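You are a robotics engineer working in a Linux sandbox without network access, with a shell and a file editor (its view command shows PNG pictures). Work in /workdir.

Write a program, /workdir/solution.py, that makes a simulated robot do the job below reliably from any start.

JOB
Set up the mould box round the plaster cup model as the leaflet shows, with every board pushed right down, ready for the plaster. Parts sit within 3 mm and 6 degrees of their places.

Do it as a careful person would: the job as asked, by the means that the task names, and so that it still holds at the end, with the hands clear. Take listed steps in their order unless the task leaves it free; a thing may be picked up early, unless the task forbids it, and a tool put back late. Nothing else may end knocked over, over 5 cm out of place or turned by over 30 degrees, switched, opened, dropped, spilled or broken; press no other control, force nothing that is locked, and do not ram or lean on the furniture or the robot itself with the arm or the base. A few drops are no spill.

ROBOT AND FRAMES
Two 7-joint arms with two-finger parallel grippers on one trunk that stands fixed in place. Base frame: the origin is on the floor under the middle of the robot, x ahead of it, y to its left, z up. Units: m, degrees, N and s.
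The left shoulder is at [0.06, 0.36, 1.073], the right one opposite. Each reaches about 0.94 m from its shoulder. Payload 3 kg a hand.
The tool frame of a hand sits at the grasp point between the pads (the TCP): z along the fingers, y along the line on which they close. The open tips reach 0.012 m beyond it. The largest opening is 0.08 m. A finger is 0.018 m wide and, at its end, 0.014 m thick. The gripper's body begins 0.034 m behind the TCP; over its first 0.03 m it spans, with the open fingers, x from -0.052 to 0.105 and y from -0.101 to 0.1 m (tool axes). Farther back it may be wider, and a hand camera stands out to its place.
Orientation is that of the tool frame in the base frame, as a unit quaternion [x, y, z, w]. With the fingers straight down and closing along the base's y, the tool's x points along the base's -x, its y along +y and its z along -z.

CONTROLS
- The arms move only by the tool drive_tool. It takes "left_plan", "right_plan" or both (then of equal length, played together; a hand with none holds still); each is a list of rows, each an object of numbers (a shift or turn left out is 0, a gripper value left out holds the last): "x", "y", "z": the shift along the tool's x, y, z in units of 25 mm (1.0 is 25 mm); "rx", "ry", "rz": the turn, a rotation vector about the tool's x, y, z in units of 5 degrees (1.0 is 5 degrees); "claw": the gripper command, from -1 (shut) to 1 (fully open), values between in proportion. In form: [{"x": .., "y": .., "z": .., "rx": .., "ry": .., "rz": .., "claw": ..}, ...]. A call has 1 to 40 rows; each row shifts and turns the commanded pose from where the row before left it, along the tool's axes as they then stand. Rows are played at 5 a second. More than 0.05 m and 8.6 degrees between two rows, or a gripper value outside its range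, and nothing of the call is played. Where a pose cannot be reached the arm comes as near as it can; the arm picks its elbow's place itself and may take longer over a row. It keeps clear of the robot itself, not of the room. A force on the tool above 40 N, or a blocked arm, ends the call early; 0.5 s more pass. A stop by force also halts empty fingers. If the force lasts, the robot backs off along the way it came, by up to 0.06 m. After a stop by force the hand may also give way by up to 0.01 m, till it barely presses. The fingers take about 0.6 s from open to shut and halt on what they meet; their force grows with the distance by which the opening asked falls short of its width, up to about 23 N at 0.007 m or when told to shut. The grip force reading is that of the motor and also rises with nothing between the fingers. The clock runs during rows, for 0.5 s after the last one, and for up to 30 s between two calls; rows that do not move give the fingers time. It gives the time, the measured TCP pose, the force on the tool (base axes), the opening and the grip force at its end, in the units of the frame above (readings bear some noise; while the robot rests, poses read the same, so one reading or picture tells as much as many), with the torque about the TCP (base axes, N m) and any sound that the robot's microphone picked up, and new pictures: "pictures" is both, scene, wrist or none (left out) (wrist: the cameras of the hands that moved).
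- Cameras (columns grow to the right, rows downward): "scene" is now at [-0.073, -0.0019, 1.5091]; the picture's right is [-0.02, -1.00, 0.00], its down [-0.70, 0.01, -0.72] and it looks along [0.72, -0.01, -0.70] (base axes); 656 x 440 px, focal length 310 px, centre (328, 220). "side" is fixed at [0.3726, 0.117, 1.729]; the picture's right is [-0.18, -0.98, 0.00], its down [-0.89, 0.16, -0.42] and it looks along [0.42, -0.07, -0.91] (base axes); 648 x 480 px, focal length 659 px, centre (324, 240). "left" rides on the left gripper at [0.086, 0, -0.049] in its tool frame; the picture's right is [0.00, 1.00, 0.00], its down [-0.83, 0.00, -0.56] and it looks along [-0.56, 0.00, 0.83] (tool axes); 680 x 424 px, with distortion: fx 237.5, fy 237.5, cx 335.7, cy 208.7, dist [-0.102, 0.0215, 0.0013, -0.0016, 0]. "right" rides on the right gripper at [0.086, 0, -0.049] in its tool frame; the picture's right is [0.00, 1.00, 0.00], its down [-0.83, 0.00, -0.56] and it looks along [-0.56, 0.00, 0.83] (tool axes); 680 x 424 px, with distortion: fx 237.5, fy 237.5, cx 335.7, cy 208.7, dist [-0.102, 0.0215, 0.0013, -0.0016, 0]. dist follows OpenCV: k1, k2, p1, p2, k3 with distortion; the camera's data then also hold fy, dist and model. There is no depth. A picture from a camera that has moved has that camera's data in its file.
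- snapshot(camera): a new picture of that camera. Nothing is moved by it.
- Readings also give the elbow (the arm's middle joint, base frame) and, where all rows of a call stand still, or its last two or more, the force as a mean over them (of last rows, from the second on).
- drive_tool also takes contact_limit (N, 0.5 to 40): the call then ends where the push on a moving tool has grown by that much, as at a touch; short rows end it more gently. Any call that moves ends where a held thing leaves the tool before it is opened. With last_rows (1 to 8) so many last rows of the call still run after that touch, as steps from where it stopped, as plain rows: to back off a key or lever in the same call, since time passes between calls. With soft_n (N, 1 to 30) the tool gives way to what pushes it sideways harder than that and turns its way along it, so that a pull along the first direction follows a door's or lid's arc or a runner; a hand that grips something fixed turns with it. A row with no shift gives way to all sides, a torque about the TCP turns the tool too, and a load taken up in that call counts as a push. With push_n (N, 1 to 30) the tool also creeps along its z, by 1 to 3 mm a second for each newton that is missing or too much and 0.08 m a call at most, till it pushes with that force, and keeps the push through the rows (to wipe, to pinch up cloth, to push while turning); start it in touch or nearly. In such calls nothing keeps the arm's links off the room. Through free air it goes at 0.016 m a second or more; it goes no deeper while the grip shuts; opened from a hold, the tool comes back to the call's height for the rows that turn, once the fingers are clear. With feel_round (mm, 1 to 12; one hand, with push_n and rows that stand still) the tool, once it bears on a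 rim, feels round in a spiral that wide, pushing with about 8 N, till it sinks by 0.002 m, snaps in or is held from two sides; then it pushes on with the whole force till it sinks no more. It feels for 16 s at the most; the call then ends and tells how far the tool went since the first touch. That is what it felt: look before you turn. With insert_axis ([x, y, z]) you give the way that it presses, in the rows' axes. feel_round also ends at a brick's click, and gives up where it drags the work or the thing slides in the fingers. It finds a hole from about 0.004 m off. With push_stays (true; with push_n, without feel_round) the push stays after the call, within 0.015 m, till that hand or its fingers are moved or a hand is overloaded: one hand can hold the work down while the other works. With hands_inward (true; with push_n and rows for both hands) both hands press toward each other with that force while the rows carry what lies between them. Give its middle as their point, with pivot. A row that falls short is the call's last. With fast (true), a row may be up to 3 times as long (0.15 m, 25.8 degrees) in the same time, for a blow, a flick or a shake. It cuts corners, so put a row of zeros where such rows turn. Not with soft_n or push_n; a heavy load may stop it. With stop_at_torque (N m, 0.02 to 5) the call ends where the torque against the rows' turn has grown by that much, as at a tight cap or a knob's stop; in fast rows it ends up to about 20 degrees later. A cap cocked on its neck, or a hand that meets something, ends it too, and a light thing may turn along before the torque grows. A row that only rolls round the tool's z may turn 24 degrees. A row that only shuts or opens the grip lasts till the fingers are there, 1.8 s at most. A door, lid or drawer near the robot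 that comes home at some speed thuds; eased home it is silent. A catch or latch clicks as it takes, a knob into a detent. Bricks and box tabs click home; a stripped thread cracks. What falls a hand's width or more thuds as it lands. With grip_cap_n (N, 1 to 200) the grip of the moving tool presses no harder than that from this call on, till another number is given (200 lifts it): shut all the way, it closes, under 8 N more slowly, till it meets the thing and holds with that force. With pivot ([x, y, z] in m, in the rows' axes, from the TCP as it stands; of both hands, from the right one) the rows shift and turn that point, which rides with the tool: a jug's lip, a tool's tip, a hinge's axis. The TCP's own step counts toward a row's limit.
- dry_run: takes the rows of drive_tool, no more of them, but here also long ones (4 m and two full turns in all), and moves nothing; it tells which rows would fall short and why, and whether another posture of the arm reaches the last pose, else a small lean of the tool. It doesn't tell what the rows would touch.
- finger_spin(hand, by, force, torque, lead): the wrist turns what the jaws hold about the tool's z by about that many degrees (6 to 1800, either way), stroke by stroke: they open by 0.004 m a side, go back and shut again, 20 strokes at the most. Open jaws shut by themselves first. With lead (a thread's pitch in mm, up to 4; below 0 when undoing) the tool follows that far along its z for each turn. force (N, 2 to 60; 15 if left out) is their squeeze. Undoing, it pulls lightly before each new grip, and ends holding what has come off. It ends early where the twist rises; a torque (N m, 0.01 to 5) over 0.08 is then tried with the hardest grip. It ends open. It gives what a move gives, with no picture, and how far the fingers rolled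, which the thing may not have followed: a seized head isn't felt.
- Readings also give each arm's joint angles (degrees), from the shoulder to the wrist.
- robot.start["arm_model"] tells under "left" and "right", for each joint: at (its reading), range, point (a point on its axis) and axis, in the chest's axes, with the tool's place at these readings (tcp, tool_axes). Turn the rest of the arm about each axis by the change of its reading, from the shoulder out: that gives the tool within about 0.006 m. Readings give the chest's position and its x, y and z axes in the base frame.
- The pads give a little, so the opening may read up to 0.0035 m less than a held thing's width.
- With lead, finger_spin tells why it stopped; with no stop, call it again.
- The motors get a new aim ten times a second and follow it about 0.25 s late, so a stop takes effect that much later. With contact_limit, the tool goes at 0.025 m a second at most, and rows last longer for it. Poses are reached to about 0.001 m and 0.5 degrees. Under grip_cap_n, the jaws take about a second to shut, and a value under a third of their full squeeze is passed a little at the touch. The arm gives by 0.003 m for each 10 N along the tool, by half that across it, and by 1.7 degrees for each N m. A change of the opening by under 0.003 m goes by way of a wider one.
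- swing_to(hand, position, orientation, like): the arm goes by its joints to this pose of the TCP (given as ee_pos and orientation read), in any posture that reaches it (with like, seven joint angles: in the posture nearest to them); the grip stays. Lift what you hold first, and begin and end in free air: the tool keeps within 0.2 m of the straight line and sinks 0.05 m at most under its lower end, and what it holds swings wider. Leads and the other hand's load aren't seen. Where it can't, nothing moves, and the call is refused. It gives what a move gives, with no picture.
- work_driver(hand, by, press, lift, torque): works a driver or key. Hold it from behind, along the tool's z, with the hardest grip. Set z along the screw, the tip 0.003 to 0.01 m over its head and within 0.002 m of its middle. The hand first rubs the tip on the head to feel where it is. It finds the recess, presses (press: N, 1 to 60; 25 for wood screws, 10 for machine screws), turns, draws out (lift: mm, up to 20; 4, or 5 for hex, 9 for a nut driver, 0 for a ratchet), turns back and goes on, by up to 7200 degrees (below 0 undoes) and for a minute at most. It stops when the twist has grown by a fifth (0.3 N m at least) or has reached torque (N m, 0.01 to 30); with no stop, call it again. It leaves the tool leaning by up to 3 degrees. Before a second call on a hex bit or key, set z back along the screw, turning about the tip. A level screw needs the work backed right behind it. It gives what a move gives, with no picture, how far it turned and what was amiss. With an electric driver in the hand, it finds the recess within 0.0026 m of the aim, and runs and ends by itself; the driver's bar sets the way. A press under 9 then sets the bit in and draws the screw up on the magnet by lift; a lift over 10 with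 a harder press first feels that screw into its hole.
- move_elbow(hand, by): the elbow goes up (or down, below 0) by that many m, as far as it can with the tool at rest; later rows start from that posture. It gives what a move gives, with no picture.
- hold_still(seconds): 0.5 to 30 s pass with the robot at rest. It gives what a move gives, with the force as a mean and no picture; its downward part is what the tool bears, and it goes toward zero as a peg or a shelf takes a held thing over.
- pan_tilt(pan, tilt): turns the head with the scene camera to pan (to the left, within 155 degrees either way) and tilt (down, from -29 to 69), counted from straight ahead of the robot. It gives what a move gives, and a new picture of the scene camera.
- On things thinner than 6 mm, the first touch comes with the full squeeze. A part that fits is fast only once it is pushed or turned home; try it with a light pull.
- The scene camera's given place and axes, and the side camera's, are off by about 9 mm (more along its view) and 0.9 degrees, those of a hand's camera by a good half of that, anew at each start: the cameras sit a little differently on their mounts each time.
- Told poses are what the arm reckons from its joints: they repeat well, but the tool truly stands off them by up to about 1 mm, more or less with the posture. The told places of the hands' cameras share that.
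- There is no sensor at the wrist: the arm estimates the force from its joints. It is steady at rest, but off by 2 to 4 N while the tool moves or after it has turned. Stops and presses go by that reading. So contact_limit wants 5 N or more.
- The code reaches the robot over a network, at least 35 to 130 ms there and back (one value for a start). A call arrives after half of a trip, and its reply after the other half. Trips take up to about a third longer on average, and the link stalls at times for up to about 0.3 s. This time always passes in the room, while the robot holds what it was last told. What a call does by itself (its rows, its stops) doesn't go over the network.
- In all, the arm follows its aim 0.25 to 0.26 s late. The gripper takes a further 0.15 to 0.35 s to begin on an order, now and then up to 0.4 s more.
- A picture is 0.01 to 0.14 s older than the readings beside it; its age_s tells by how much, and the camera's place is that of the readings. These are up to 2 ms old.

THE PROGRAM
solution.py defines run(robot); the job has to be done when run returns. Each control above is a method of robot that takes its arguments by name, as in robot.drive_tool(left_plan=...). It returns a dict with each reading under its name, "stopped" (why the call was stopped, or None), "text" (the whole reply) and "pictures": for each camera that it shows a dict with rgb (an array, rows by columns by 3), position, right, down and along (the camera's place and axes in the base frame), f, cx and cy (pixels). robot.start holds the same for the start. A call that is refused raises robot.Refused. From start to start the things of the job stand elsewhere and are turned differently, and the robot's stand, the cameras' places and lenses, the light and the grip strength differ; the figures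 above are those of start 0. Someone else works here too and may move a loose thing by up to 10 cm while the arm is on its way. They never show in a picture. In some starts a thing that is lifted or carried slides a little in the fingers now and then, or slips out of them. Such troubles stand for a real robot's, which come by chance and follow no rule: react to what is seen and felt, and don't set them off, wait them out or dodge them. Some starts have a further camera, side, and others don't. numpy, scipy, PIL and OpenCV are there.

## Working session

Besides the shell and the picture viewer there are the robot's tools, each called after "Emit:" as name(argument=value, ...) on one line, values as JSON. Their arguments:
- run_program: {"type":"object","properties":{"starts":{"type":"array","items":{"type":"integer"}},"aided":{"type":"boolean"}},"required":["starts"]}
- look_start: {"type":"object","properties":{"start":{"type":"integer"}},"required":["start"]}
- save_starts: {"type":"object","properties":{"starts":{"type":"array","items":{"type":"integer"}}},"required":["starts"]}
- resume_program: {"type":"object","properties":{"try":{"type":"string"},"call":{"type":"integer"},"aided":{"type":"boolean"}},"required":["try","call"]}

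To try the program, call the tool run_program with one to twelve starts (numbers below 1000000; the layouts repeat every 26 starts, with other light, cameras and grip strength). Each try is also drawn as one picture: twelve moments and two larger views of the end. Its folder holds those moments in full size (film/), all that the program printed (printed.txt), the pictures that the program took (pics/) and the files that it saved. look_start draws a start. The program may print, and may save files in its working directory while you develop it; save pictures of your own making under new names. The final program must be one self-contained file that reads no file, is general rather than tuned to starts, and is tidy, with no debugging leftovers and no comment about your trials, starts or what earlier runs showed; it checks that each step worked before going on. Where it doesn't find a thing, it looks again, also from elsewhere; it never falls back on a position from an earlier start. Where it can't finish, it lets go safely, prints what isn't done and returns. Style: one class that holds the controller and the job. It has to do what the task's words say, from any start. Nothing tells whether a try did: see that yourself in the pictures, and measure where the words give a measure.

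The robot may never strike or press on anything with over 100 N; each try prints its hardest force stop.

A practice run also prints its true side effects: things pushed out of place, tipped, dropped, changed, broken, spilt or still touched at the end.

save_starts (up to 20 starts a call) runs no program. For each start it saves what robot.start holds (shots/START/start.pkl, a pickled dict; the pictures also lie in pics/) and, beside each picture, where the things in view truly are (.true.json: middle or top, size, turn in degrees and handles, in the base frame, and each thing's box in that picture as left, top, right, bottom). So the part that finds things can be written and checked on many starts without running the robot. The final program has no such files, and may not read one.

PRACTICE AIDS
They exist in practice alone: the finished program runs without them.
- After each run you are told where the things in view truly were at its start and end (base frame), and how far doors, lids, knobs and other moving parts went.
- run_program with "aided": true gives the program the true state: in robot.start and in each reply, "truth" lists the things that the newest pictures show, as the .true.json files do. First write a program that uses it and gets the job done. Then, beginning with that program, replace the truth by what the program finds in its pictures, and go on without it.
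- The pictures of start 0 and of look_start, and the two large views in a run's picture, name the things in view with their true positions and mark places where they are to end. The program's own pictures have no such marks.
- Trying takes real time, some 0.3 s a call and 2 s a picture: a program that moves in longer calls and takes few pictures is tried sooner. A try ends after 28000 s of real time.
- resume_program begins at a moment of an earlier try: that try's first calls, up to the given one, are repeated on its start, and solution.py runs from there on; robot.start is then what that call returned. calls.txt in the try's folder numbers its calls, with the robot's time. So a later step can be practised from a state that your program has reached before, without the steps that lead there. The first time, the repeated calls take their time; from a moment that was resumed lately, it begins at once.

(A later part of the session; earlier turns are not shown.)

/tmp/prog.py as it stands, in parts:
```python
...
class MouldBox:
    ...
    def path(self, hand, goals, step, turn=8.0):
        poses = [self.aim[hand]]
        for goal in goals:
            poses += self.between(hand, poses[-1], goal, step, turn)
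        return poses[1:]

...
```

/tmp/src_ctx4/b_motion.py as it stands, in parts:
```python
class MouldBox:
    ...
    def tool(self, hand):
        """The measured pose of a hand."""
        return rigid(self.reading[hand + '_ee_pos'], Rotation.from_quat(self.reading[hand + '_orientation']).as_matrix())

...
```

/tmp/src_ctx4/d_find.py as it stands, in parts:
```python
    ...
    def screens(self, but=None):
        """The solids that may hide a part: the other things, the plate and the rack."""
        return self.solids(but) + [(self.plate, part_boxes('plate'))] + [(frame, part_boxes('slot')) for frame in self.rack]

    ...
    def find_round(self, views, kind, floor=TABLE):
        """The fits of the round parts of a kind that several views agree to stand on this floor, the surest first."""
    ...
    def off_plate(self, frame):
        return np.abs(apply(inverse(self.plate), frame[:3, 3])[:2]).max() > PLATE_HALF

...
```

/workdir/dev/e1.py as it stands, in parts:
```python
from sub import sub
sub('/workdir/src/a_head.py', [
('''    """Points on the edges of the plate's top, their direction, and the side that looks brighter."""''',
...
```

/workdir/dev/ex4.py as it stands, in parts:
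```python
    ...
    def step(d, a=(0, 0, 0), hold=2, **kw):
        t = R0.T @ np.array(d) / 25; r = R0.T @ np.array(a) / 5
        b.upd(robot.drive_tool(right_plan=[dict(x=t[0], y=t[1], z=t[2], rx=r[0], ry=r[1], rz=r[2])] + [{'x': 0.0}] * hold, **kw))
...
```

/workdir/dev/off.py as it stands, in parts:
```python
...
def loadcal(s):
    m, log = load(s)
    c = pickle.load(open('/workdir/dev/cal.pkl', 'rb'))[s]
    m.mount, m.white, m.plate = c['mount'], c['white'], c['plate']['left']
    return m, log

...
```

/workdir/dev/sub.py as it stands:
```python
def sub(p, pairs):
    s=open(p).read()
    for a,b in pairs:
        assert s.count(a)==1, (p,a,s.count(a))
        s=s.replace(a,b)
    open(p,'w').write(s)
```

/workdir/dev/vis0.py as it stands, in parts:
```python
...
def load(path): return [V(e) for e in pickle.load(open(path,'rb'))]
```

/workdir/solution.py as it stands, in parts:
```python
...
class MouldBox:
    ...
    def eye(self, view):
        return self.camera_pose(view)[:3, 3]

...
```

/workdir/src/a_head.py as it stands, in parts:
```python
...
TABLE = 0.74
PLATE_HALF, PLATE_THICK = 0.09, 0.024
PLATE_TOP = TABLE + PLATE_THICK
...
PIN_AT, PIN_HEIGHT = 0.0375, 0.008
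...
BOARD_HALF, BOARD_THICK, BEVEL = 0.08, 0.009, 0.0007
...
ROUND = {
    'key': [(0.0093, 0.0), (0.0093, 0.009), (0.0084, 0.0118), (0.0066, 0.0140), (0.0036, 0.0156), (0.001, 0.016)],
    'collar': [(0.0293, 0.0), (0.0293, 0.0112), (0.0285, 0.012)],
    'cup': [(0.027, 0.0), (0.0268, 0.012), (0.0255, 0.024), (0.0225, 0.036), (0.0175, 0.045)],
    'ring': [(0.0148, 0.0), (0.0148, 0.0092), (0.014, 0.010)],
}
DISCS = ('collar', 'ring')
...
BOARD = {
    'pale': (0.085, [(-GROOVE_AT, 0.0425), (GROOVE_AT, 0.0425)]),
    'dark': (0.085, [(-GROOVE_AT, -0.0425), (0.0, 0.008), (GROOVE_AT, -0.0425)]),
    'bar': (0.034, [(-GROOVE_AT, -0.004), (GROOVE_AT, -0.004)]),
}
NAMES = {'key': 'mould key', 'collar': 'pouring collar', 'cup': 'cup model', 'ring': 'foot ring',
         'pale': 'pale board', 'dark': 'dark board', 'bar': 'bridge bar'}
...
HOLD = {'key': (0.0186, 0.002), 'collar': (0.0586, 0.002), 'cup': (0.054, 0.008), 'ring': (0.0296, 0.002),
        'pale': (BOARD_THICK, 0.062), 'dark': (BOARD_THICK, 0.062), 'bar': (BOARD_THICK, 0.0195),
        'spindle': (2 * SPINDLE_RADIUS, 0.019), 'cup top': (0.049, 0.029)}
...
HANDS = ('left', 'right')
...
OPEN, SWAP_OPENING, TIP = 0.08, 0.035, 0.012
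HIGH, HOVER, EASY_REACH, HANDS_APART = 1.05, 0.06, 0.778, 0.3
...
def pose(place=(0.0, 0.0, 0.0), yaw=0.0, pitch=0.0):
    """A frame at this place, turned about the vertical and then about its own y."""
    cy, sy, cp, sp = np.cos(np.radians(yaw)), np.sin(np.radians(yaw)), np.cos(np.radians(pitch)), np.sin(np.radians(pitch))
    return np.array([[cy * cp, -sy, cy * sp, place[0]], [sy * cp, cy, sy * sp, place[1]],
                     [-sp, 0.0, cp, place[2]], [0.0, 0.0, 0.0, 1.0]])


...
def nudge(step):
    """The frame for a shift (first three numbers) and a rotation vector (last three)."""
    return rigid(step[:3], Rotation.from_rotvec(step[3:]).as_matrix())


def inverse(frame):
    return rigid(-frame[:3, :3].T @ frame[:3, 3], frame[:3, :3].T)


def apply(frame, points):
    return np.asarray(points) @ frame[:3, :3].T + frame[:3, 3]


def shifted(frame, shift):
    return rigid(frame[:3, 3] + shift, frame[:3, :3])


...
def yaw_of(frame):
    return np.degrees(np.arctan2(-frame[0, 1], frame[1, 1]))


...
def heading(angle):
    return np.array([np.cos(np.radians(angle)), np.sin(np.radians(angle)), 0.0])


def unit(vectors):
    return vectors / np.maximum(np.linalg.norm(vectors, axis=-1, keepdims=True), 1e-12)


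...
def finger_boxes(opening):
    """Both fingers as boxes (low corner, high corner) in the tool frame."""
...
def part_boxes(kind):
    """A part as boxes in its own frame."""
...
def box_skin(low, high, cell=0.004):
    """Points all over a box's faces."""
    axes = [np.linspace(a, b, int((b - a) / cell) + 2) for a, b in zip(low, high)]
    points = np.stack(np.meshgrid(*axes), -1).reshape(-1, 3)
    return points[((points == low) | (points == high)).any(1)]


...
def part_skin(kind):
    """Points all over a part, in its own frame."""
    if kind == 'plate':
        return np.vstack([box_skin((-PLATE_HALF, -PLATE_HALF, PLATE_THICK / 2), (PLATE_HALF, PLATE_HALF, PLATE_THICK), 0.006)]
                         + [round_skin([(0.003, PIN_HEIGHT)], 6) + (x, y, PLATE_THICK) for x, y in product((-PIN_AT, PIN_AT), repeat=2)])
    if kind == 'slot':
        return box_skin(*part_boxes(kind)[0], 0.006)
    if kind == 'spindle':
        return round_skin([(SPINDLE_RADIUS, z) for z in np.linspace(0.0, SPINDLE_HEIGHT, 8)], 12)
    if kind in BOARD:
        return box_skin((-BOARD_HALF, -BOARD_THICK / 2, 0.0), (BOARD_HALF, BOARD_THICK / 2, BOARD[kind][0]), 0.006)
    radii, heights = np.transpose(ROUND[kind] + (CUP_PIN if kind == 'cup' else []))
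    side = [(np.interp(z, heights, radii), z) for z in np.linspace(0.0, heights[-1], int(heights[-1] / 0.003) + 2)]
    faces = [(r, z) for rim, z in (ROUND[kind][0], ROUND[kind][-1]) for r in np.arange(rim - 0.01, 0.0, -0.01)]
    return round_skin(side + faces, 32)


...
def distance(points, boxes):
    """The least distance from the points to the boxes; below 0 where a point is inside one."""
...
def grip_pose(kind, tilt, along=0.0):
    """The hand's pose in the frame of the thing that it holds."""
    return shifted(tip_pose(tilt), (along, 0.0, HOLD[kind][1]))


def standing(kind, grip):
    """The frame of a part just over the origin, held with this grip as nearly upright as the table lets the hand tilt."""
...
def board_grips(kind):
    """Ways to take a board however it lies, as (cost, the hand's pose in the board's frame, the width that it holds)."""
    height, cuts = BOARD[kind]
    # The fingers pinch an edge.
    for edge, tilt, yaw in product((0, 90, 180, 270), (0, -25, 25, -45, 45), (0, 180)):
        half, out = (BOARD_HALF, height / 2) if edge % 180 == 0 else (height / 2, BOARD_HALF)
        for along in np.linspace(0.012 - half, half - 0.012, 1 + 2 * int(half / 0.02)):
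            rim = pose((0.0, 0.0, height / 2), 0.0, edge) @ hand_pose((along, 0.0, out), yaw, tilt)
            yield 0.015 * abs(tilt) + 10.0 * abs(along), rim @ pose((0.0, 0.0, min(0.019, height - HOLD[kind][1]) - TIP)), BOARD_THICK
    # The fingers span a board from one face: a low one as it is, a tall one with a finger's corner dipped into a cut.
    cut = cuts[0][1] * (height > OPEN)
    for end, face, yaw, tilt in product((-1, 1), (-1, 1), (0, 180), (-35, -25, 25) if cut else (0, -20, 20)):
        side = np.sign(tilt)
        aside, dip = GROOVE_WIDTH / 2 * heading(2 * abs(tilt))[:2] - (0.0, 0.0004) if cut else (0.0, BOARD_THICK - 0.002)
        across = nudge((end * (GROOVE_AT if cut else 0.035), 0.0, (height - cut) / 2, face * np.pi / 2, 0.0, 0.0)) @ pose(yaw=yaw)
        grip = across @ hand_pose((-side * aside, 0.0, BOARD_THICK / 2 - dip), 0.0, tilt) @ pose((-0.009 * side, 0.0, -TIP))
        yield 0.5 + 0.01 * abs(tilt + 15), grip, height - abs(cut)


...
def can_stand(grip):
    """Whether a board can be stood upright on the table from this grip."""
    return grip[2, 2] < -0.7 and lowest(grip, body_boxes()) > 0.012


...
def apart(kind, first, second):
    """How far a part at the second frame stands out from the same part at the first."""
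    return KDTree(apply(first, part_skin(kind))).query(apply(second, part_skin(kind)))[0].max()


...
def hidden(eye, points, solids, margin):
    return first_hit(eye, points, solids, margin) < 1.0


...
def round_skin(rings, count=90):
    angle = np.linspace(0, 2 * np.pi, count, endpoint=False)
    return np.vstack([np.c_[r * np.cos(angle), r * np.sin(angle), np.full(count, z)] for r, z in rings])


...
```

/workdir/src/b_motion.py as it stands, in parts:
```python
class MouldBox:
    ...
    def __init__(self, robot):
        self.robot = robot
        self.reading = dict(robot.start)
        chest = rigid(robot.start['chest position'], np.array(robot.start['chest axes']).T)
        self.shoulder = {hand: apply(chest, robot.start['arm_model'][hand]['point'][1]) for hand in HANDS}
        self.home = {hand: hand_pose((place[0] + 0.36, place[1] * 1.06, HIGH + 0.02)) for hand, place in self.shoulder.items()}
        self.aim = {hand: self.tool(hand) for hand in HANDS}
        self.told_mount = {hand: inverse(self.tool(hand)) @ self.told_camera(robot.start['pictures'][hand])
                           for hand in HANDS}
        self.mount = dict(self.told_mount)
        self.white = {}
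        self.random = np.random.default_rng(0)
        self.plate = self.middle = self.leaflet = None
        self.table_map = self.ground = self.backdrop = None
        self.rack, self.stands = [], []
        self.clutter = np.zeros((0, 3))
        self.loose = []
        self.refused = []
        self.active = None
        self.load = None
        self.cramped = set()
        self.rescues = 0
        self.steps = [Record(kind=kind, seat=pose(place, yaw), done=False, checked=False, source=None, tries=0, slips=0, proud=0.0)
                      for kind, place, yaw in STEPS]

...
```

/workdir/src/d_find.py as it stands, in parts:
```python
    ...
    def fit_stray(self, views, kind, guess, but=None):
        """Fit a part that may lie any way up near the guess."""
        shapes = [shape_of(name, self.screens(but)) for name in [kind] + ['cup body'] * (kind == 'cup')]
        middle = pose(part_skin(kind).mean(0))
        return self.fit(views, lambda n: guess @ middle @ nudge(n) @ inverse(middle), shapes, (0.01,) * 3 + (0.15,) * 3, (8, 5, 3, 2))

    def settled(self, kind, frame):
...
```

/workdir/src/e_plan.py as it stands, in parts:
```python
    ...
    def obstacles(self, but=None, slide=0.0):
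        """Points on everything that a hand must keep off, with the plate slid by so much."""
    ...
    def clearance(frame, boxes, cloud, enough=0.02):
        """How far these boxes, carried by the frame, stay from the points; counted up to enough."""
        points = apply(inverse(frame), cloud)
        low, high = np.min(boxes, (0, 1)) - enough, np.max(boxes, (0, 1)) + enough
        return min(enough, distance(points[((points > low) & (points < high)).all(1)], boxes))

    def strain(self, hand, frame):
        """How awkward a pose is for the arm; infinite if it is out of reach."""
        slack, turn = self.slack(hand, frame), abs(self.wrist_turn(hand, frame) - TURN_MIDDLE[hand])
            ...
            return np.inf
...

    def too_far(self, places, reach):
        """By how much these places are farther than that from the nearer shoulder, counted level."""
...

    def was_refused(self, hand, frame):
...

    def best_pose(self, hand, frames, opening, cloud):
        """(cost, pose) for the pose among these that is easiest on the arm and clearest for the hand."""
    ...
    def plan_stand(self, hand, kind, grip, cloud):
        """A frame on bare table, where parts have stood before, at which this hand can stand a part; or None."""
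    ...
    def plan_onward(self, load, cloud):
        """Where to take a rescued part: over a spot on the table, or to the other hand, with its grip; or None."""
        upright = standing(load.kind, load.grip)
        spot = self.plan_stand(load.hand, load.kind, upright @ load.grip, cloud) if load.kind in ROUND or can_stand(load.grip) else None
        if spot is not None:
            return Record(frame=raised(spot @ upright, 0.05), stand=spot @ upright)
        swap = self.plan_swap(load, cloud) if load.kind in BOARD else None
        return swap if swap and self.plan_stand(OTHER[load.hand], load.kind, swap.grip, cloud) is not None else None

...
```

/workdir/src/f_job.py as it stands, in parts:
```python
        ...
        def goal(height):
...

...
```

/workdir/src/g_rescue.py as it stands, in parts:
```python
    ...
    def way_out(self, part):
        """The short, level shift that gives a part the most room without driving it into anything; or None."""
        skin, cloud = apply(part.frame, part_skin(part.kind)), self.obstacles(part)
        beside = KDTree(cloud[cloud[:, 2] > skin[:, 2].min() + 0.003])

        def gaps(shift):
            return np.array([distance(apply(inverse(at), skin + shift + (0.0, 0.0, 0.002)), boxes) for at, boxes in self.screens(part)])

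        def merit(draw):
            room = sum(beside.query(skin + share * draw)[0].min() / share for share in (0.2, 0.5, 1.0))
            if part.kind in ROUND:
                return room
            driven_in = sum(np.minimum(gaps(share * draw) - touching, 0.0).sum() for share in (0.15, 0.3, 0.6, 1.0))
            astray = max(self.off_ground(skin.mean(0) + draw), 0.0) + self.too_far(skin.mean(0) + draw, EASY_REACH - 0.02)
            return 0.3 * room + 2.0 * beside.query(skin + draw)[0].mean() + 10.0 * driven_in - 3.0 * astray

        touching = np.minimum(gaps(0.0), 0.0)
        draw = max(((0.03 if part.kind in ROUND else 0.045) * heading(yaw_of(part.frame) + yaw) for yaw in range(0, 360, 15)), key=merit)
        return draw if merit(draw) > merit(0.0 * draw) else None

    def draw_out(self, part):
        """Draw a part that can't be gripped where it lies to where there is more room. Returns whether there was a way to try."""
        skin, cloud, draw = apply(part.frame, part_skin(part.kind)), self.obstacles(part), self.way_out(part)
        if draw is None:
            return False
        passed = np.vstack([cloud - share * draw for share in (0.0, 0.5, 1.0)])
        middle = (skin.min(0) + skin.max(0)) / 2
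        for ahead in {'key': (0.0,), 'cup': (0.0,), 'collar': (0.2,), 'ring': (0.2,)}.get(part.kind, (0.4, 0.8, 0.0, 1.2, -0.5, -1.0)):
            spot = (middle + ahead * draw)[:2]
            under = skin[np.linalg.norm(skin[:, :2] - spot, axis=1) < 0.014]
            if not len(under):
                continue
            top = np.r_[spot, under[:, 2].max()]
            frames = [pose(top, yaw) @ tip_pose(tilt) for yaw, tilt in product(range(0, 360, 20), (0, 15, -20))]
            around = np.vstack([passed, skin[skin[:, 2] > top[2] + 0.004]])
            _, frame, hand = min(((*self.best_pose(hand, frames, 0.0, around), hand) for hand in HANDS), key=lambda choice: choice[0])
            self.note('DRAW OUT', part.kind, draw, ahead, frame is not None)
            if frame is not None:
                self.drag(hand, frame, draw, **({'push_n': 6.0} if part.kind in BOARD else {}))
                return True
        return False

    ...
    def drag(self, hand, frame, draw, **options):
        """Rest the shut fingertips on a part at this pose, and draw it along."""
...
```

```bash
cd /workdir && cat > /tmp/ed45.py <<'EOF'
import sys; sys.path.insert(0,'/workdir/dev')
from sub import sub
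sub('/workdir/src/g_rescue.py',[("""        if draw is None:
            return False
        passed""","""        # The rack may come along with a board that rests on it, so such boards are drawn twice at the most.
        on_rack = part.kind in BOARD and any(distance(apply(inverse(slot), skin), part_boxes('slot')) < 0.004 for slot in self.rack)
        if draw is None or on_rack and self.rack_drags == 2:
            return False
        passed"""),
("""            if frame is not None:
                self.drag(hand, frame, draw, **""","""            if frame is not None:
                self.rack_drags += on_rack
                self.drag(hand, frame, draw, **""")])
sub('/workdir/src/a_head.py',[("        self.rescues = 0\n","        self.rescues = self.rack_drags = 0\n")])
EOF
python /tmp/ed45.py; grep -n '.\{131,\}' src/*.py | grep -v "self.note("
```

```text
src/a_head.py:224:                         + [round_skin([(0.003, PIN_HEIGHT)], 6) + (x, y, PLATE_THICK) for x, y in product((-PIN_AT, PIN_AT), repeat=2)])
src/a_head.py:305:            yield 0.015 * abs(tilt) + 10.0 * abs(along), rim @ pose((0.0, 0.0, min(0.019, height - HOLD[kind][1]) - TIP)), BOARD_THICK
src/a_head.py:448:    shown = ~hidden(eye, points + 0.0012 * np.where(creases[:, None], unit(eye - points), outward), [(np.eye(4), part_boxes(kind))], -0.0003)
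src/b_motion.py:27:        self.steps = [Record(kind=kind, seat=pose(place, yaw), done=False, checked=False, source=None, tries=0, slips=0, proud=0.0)
src/b_motion.py:126:        return apply(goal, point) - apply(tool, point), Rotation.from_matrix(goal[:3, :3] @ tool[:3, :3].T).as_rotvec(degrees=True)
src/d_find.py:172:                    leaning = [self.fit_stray(views, kind, fit.frame @ top @ nudge((0, 0, 0, lean, 0, 0)) @ inverse(top)) for lean in (0.0, -0.14, 0.14)]
src/d_find.py:174:                    fit = max([fit] + [other for other in leaning if other.share > max(0.66, fit.share + 0.08)], key=lambda other: other.share)
src/d_find.py:189:            maps.append((np.float32(eye - floor[0]), cv2.GaussianBlur(gain, (0, 0), 0.7), (1.0 - hit.reshape(gain.shape)) * (eye[2] - TABLE)))
src/d_find.py:231:            if scores[best] > 0.0 and all(KDTree(apply(other, points)).query(apply(frame, points))[0].max() > 0.015 for other in frames):
src/d_find.py:238:        pins = [fit for floor in np.arange(TABLE - 0.034, PLATE_TOP + 0.04, 0.004) for fit in self.find_round(views, 'cup', floor)]
src/d_find.py:252:        return self.fit(views, lambda n: guess @ middle @ nudge(n) @ inverse(middle), shapes, (0.01,) * 3 + (0.15,) * 3, (8, 5, 3, 2))
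src/d_find.py:280:            if step.kind == kind and not step.done and step.source is not None and apart(kind, self.plate @ step.seat, best.frame) < 0.003:
src/d_find.py:320:            found = [Record(kind=kind, frame=fit.frame, stray=False) for fit in self.find_round(views, kind) if self.off_plate(fit.frame)]
src/e_plan.py:29:        return np.maximum(np.min([np.linalg.norm((places - at)[..., :2], axis=-1) for at in self.shoulder.values()], axis=0) - reach, 0.0)
src/e_plan.py:56:            grips = [((0.08 if kind == 'key' else 0.04) * abs(tilt), grip_pose(kind, tilt)) for tilt in (0, 10, -10, 18, -20, -28, -36, -45, -55)]
src/e_plan.py:179:        spot = self.plan_stand(load.hand, load.kind, upright @ load.grip, cloud) if load.kind in ROUND or can_stand(load.grip) else None
src/e_plan.py:219:                choices += [(self.strain(hand, frame) + 30.0 * abs(off) + 0.02 * abs(tilt) + 0.7 * (hand != self.active), hand, frame)
src/f_job.py:61:        """Set up both hand cameras, take stock, and turn the plate's frame to face the leaflet. Returns what is amiss, or None."""
src/g_rescue.py:36:        if hand is None or self.was_refused(hand, frame) or self.clearance(frame, finger_boxes(0.0), self.obstacles(part)) < 0.002:
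src/g_rescue.py:48:            return np.array([distance(apply(inverse(at), skin + shift + (0.0, 0.0, 0.002)), boxes) for at, boxes in self.screens(part)])
src/g_rescue.py:59:        draw = max(((0.03 if part.kind in ROUND else 0.045) * heading(yaw_of(part.frame) + yaw) for yaw in range(0, 360, 15)), key=merit)
src/g_rescue.py:66:        on_rack = part.kind in BOARD and any(distance(apply(inverse(slot), skin), part_boxes('slot')) < 0.004 for slot in self.rack)
src/g_rescue.py:71:        for ahead in {'key': (0.0,), 'cup': (0.0,), 'collar': (0.2,), 'ring': (0.2,)}.get(part.kind, (0.4, 0.8, 0.0, 1.2, -0.5, -1.0)):
src/g_rescue.py:79:            _, frame, hand = min(((*self.best_pose(hand, frames, 0.0, around), hand) for hand in HANDS), key=lambda choice: choice[0])
src/g_rescue.py:94:        merit = np.minimum(KDTree(skin).query(places)[0], 0.24) - 0.2 * np.linalg.norm(slides, axis=1) - 2.0 * self.too_far(places, EASY_REACH)
src/g_rescue.py:103:        rooms = [(skin.query(apply(other.frame, part_skin(other.kind)))[0].min(), other) for other in self.loose if not other.stray]
src/g_rescue.py:132:        part.frame = fit.frame if part.kind in BOARD else shifted(part.frame, apply(fit.frame, middle) - apply(part.frame, middle))
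src/h_run.py:63:        strays = sorted((part for part in self.loose if part.stray), key=lambda part: -apply(part.frame, part_skin(part.kind))[:, 2].mean())
src/h_run.py:95:            print(f'Not finished: {trouble}. Not in place:', ', '.join(NAMES[step.kind] for step in self.steps if not step.checked))Traceback (most recent call last):
  File "/tmp/ed45.py", line 14, in <module>
    sub('/workdir/src/a_head.py',[("        self.rescues = 0\n","        self.rescues = self.rack_drags = 0\n")])
    ~~~^^^^^^^^^^^^^^^^^^^^^^^^^^^^^^^^^^^^^^^^^^^^^^^^^^^^^^^^^^^^^^^^^^^^^^^^^^^^^^^^^^^^^^^^^^^^^^^^^^^^^^^^^^
  File "/workdir/dev/sub.py", line 4, in sub
    assert s.count(a)==1, (p,a,s.count(a))
           ^^^^^^^^^^^^^
AssertionError: ('/workdir/src/a_head.py', '        self.rescues = 0\n', 0)
```

```bash
cd /workdir && cat > /tmp/ed46.py <<'EOF'
import sys; sys.path.insert(0,'/workdir/dev')
from sub import sub
S='/workdir/src/'
sub(S+'b_motion.py',[("        self.rescues = 0\n","        self.rescues = self.rack_drags = 0\n"),
("checked=False, source=None, tries=0, slips=0, proud=0.0)\n                      for kind","checked=False, source=None,\n                             tries=0, slips=0, misses=0, proud=0.0) for kind"),
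("""        return apply(goal, point) - apply(tool, point), Rotation.from_matrix(goal[:3, :3] @ tool[:3, :3].T).as_rotvec(degrees=True)
""","""        turn = Rotation.from_matrix(goal[:3, :3] @ tool[:3, :3].T).as_rotvec(degrees=True)
        return apply(goal, point) - apply(tool, point), turn
""")])
sub(S+'a_head.py',[("""        return np.vstack([box_skin((-PLATE_HALF, -PLATE_HALF, PLATE_THICK / 2), (PLATE_HALF, PLATE_HALF, PLATE_THICK), 0.006)]
                         + [round_skin([(0.003, PIN_HEIGHT)], 6) + (x, y, PLATE_THICK) for x, y in product((-PIN_AT, PIN_AT), repeat=2)])
""","""        slab = box_skin((-PLATE_HALF, -PLATE_HALF, PLATE_THICK / 2), (PLATE_HALF, PLATE_HALF, PLATE_THICK), 0.006)
        pin = round_skin([(0.003, PIN_HEIGHT)], 6)
        return np.vstack([slab] + [pin + (x, y, PLATE_THICK) for x, y in product((-PIN_AT, PIN_AT), repeat=2)])
"""),
("rim @ pose((0.0, 0.0, min(0.019, height - HOLD[kind][1]) - TIP)), BOARD_THICK","rim @ pose((0.0, 0.0, depth - TIP)), BOARD_THICK"),
("""    # The fingers pinch an edge.
""","""    # The fingers pinch an edge.
    depth = min(0.019, height - HOLD[kind][1])
"""),
("""    shown = ~hidden(eye, points + 0.0012 * np.where(creases[:, None], unit(eye - points), outward), [(np.eye(4), part_boxes(kind))], -0.0003)
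""","""    outside = points + 0.0012 * np.where(creases[:, None], unit(eye - points), outward)
    shown = ~hidden(eye, outside, [(np.eye(4), part_boxes(kind))], -0.0003)
""")])
sub(S+'d_find.py',[("@ inverse(top)) for lean in (0.0, -0.14, 0.14)]","@ inverse(top))\n                               for lean in (0.0, -0.14, 0.14)]"),
("""                    fit = max([fit] + [other for other in leaning if other.share > max(0.66, fit.share + 0.08)], key=lambda other: other.share)
""","""                    better = [other for other in leaning if other.share > max(0.66, fit.share + 0.08)]
                    fit = max([fit] + better, key=lambda other: other.share)
"""),
("""            maps.append((np.float32(eye - floor[0]), cv2.GaussianBlur(gain, (0, 0), 0.7), (1.0 - hit.reshape(gain.shape)) * (eye[2] - TABLE)))
""","""            screen = (1.0 - hit.reshape(gain.shape)) * (eye[2] - TABLE)
            maps.append((np.float32(eye - floor[0]), cv2.GaussianBlur(gain, (0, 0), 0.7), screen))
"""),
("""            if scores[best] > 0.0 and all(KDTree(apply(other, points)).query(apply(frame, points))[0].max() > 0.015 for other in frames):
""","""            if scores[best] > 0.0 and all(KDTree(apply(other, points)).query(apply(frame, points))[0].max() > 0.015
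                                          for other in frames):
"""),
("""        pins = [fit for floor in np.arange(TABLE - 0.034, PLATE_TOP + 0.04, 0.004) for fit in self.find_round(views, 'cup', floor)]
""","""        floors = np.arange(TABLE - 0.034, PLATE_TOP + 0.04, 0.004)
        pins = [fit for floor in floors for fit in self.find_round(views, 'cup', floor)]
"""),
("""        middle = pose(part_skin(kind).mean(0))
        return self.fit(views, lambda n: guess @ middle @ nudge(n) @ inverse(middle), shapes, (0.01,) * 3 + (0.15,) * 3, (8, 5, 3, 2))
""","""        middle, spread = pose(part_skin(kind).mean(0)), (0.01,) * 3 + (0.15,) * 3
        return self.fit(views, lambda n: guess @ middle @ nudge(n) @ inverse(middle), shapes, spread, (8, 5, 3, 2))
"""),
("step.source is not None and apart(kind,","step.source is not None \\\n                    and apart(kind,"),
("""            found = [Record(kind=kind, frame=fit.frame, stray=False) for fit in self.find_round(views, kind) if self.off_plate(fit.frame)]
            self.loose += found[:wanted[kind]]
""","""            found = [fit.frame for fit in self.find_round(views, kind) if self.off_plate(fit.frame)]
            self.loose += [Record(kind=kind, frame=frame, stray=False) for frame in found[:wanted[kind]]]
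""")])
sub(S+'e_plan.py',[("""        return np.maximum(np.min([np.linalg.norm((places - at)[..., :2], axis=-1) for at in self.shoulder.values()], axis=0) - reach, 0.0)
""","""        far = [np.linalg.norm((places - shoulder)[..., :2], axis=-1) for shoulder in self.shoulder.values()]
        return np.maximum(np.minimum(*far) - reach, 0.0)
"""),
("grip_pose(kind, tilt)) for tilt in (0, 10, -10, 18, -20, -28,","grip_pose(kind, tilt))\n                     for tilt in (0, 10, -10, 18, -20, -28,"),
("""        upright = standing(load.kind, load.grip)
        spot = self.plan_stand(load.hand, load.kind, upright @ load.grip, cloud) if load.kind in ROUND or can_stand(load.grip) else None
""","""        upright, direct = standing(load.kind, load.grip), load.kind in ROUND or can_stand(load.grip)
        spot = self.plan_stand(load.hand, load.kind, upright @ load.grip, cloud) if direct else None
"""),
("""                choices += [(self.strain(hand, frame) + 30.0 * abs(off) + 0.02 * abs(tilt) + 0.7 * (hand != self.active), hand, frame)
                            for frame in frames]
""","""                cost = 30.0 * abs(off) + 0.02 * abs(tilt) + 0.7 * (hand != self.active)
                choices += [(cost + self.strain(hand, frame), hand, frame) for frame in frames]
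""")])
sub(S+'f_job.py',[("take stock, and turn the plate's frame to face the leaflet. Returns what is amiss, or None.","take stock, and turn the plate's frame to the leaflet. Returns what is amiss, or None.")])
sub(S+'g_rescue.py',[("self.was_refused(hand, frame) or self.clearance(frame, finger_boxes(0.0), self.obstacles(part)) < 0.002:","self.was_refused(hand, frame) \\\n                or self.clearance(frame, finger_boxes(0.0), self.obstacles(part)) < 0.002:"),
("""            return np.array([distance(apply(inverse(at), skin + shift + (0.0, 0.0, 0.002)), boxes) for at, boxes in self.screens(part)])
""","""            lifted = skin + shift + (0.0, 0.0, 0.002)
            return np.array([distance(apply(inverse(at), lifted), boxes) for at, boxes in self.screens(part)])
"""),
("""        touching = np.minimum(gaps(0.0), 0.0)
        draw = max(((0.03 if part.kind in ROUND else 0.045) * heading(yaw_of(part.frame) + yaw) for""","""        touching, length = np.minimum(gaps(0.0), 0.0), 0.03 if part.kind in ROUND else 0.045
        draw = max((length * heading(yaw_of(part.frame) + yaw) for"""),
("part_boxes('slot')) < 0.004 for slot in self.rack)","part_boxes('slot')) < 0.004\n                                             for slot in self.rack)"),
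("""        for ahead in {'key': (0.0,), 'cup': (0.0,), 'collar': (0.2,), 'ring': (0.2,)}.get(part.kind, (0.4, 0.8, 0.0, 1.2, -0.5, -1.0)):
""","""        for ahead in (0.4, 0.8, 0.0, 1.2, -0.5, -1.0) if part.kind in BOARD else (0.2 * (part.kind in DISCS),):
"""),
("""            _, frame, hand = min(((*self.best_pose(hand, frames, 0.0, around), hand) for hand in HANDS), key=lambda choice: choice[0])
""","""            choices = [(*self.best_pose(hand, frames, 0.0, around), hand) for hand in HANDS]
            _, frame, hand = min(choices, key=lambda choice: choice[0])
"""),
("axis=1) - 2.0 * self.too_far(places, EASY_REACH)","axis=1) \\\n            - 2.0 * self.too_far(places, EASY_REACH)"),
("[0].min(), other) for other in self.loose if not other.stray]","[0].min(), other)\n                 for other in self.loose if not other.stray]"),
("""        part.frame = fit.frame if part.kind in BOARD else shifted(part.frame, apply(fit.frame, middle) - apply(part.frame, middle))
""","""        shift = apply(fit.frame, middle) - apply(part.frame, middle)
        part.frame = fit.frame if part.kind in BOARD else shifted(part.frame, shift)
""")])
sub(S+'h_run.py',[("if part.stray), key=lambda part: -apply(","if part.stray),\n                        key=lambda part: -apply("),
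("""            print(f'Not finished: {trouble}. Not in place:', ', '.join(NAMES[step.kind] for step in self.steps if not step.checked))
""","""            undone = ', '.join(NAMES[step.kind] for step in self.steps if not step.checked)
            print(f'Not finished: {trouble}. Not in place: {undone}.')
""")])
EOF
python /tmp/ed46.py && cd dev && (timeout 250 python sim.py 10 116 2>&1 | tail -4; timeout 120 python t64.py | tail -3; timeout 100 python t60.py 2>&1 | tail -4); cd .. && python dev/strip.py && cp solution.py /tmp/final_A.py
```

```text
 312.0 PUSH 0 -0.0030 -0.0030 after [ 0. -0.] [0 0 0]
 317.2 pressed bar 0.0000 0.0000 [0 0 0]
 318.4 verified True
321.7999999999903 280 3.3091955184936523
22/183 v73 pale lean 83 62 False [0. 0. 0.] [] slide [array([-0.018,  0.186,  0.   ])] 1.6s
22/183 v83 pale lean 86 72 False [0. 0. 0.] [] slide [array([-0.024,  0.18 ,  0.   ])] 1.7s
22/183 v94 pale lean 89 67 False [0. 0. 0.] [] slide [array([0.  , 0.18, 0.  ])] 1.5s
   time 0.20230340957641602 stand lean 0.0
   RESCUE ring ('right', 0.15345740899577345, 0.0426, array([-0.0001, -0.0007,  0.0159]), array([-0.2109,  0.2513, -0.9446]))
   onward (False, array([ 0.8263, -0.1921,  0.79  ]))
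   set down [0.    0.    0.008]
never called __init__
once RETR_LIST
once MORPH_OPEN
once INTER_NEAREST
once TERM_CRITERIA_COUNT
once CHAIN_APPROX_NONE
once TM_CCORR
2172 lines; over 130: []
```

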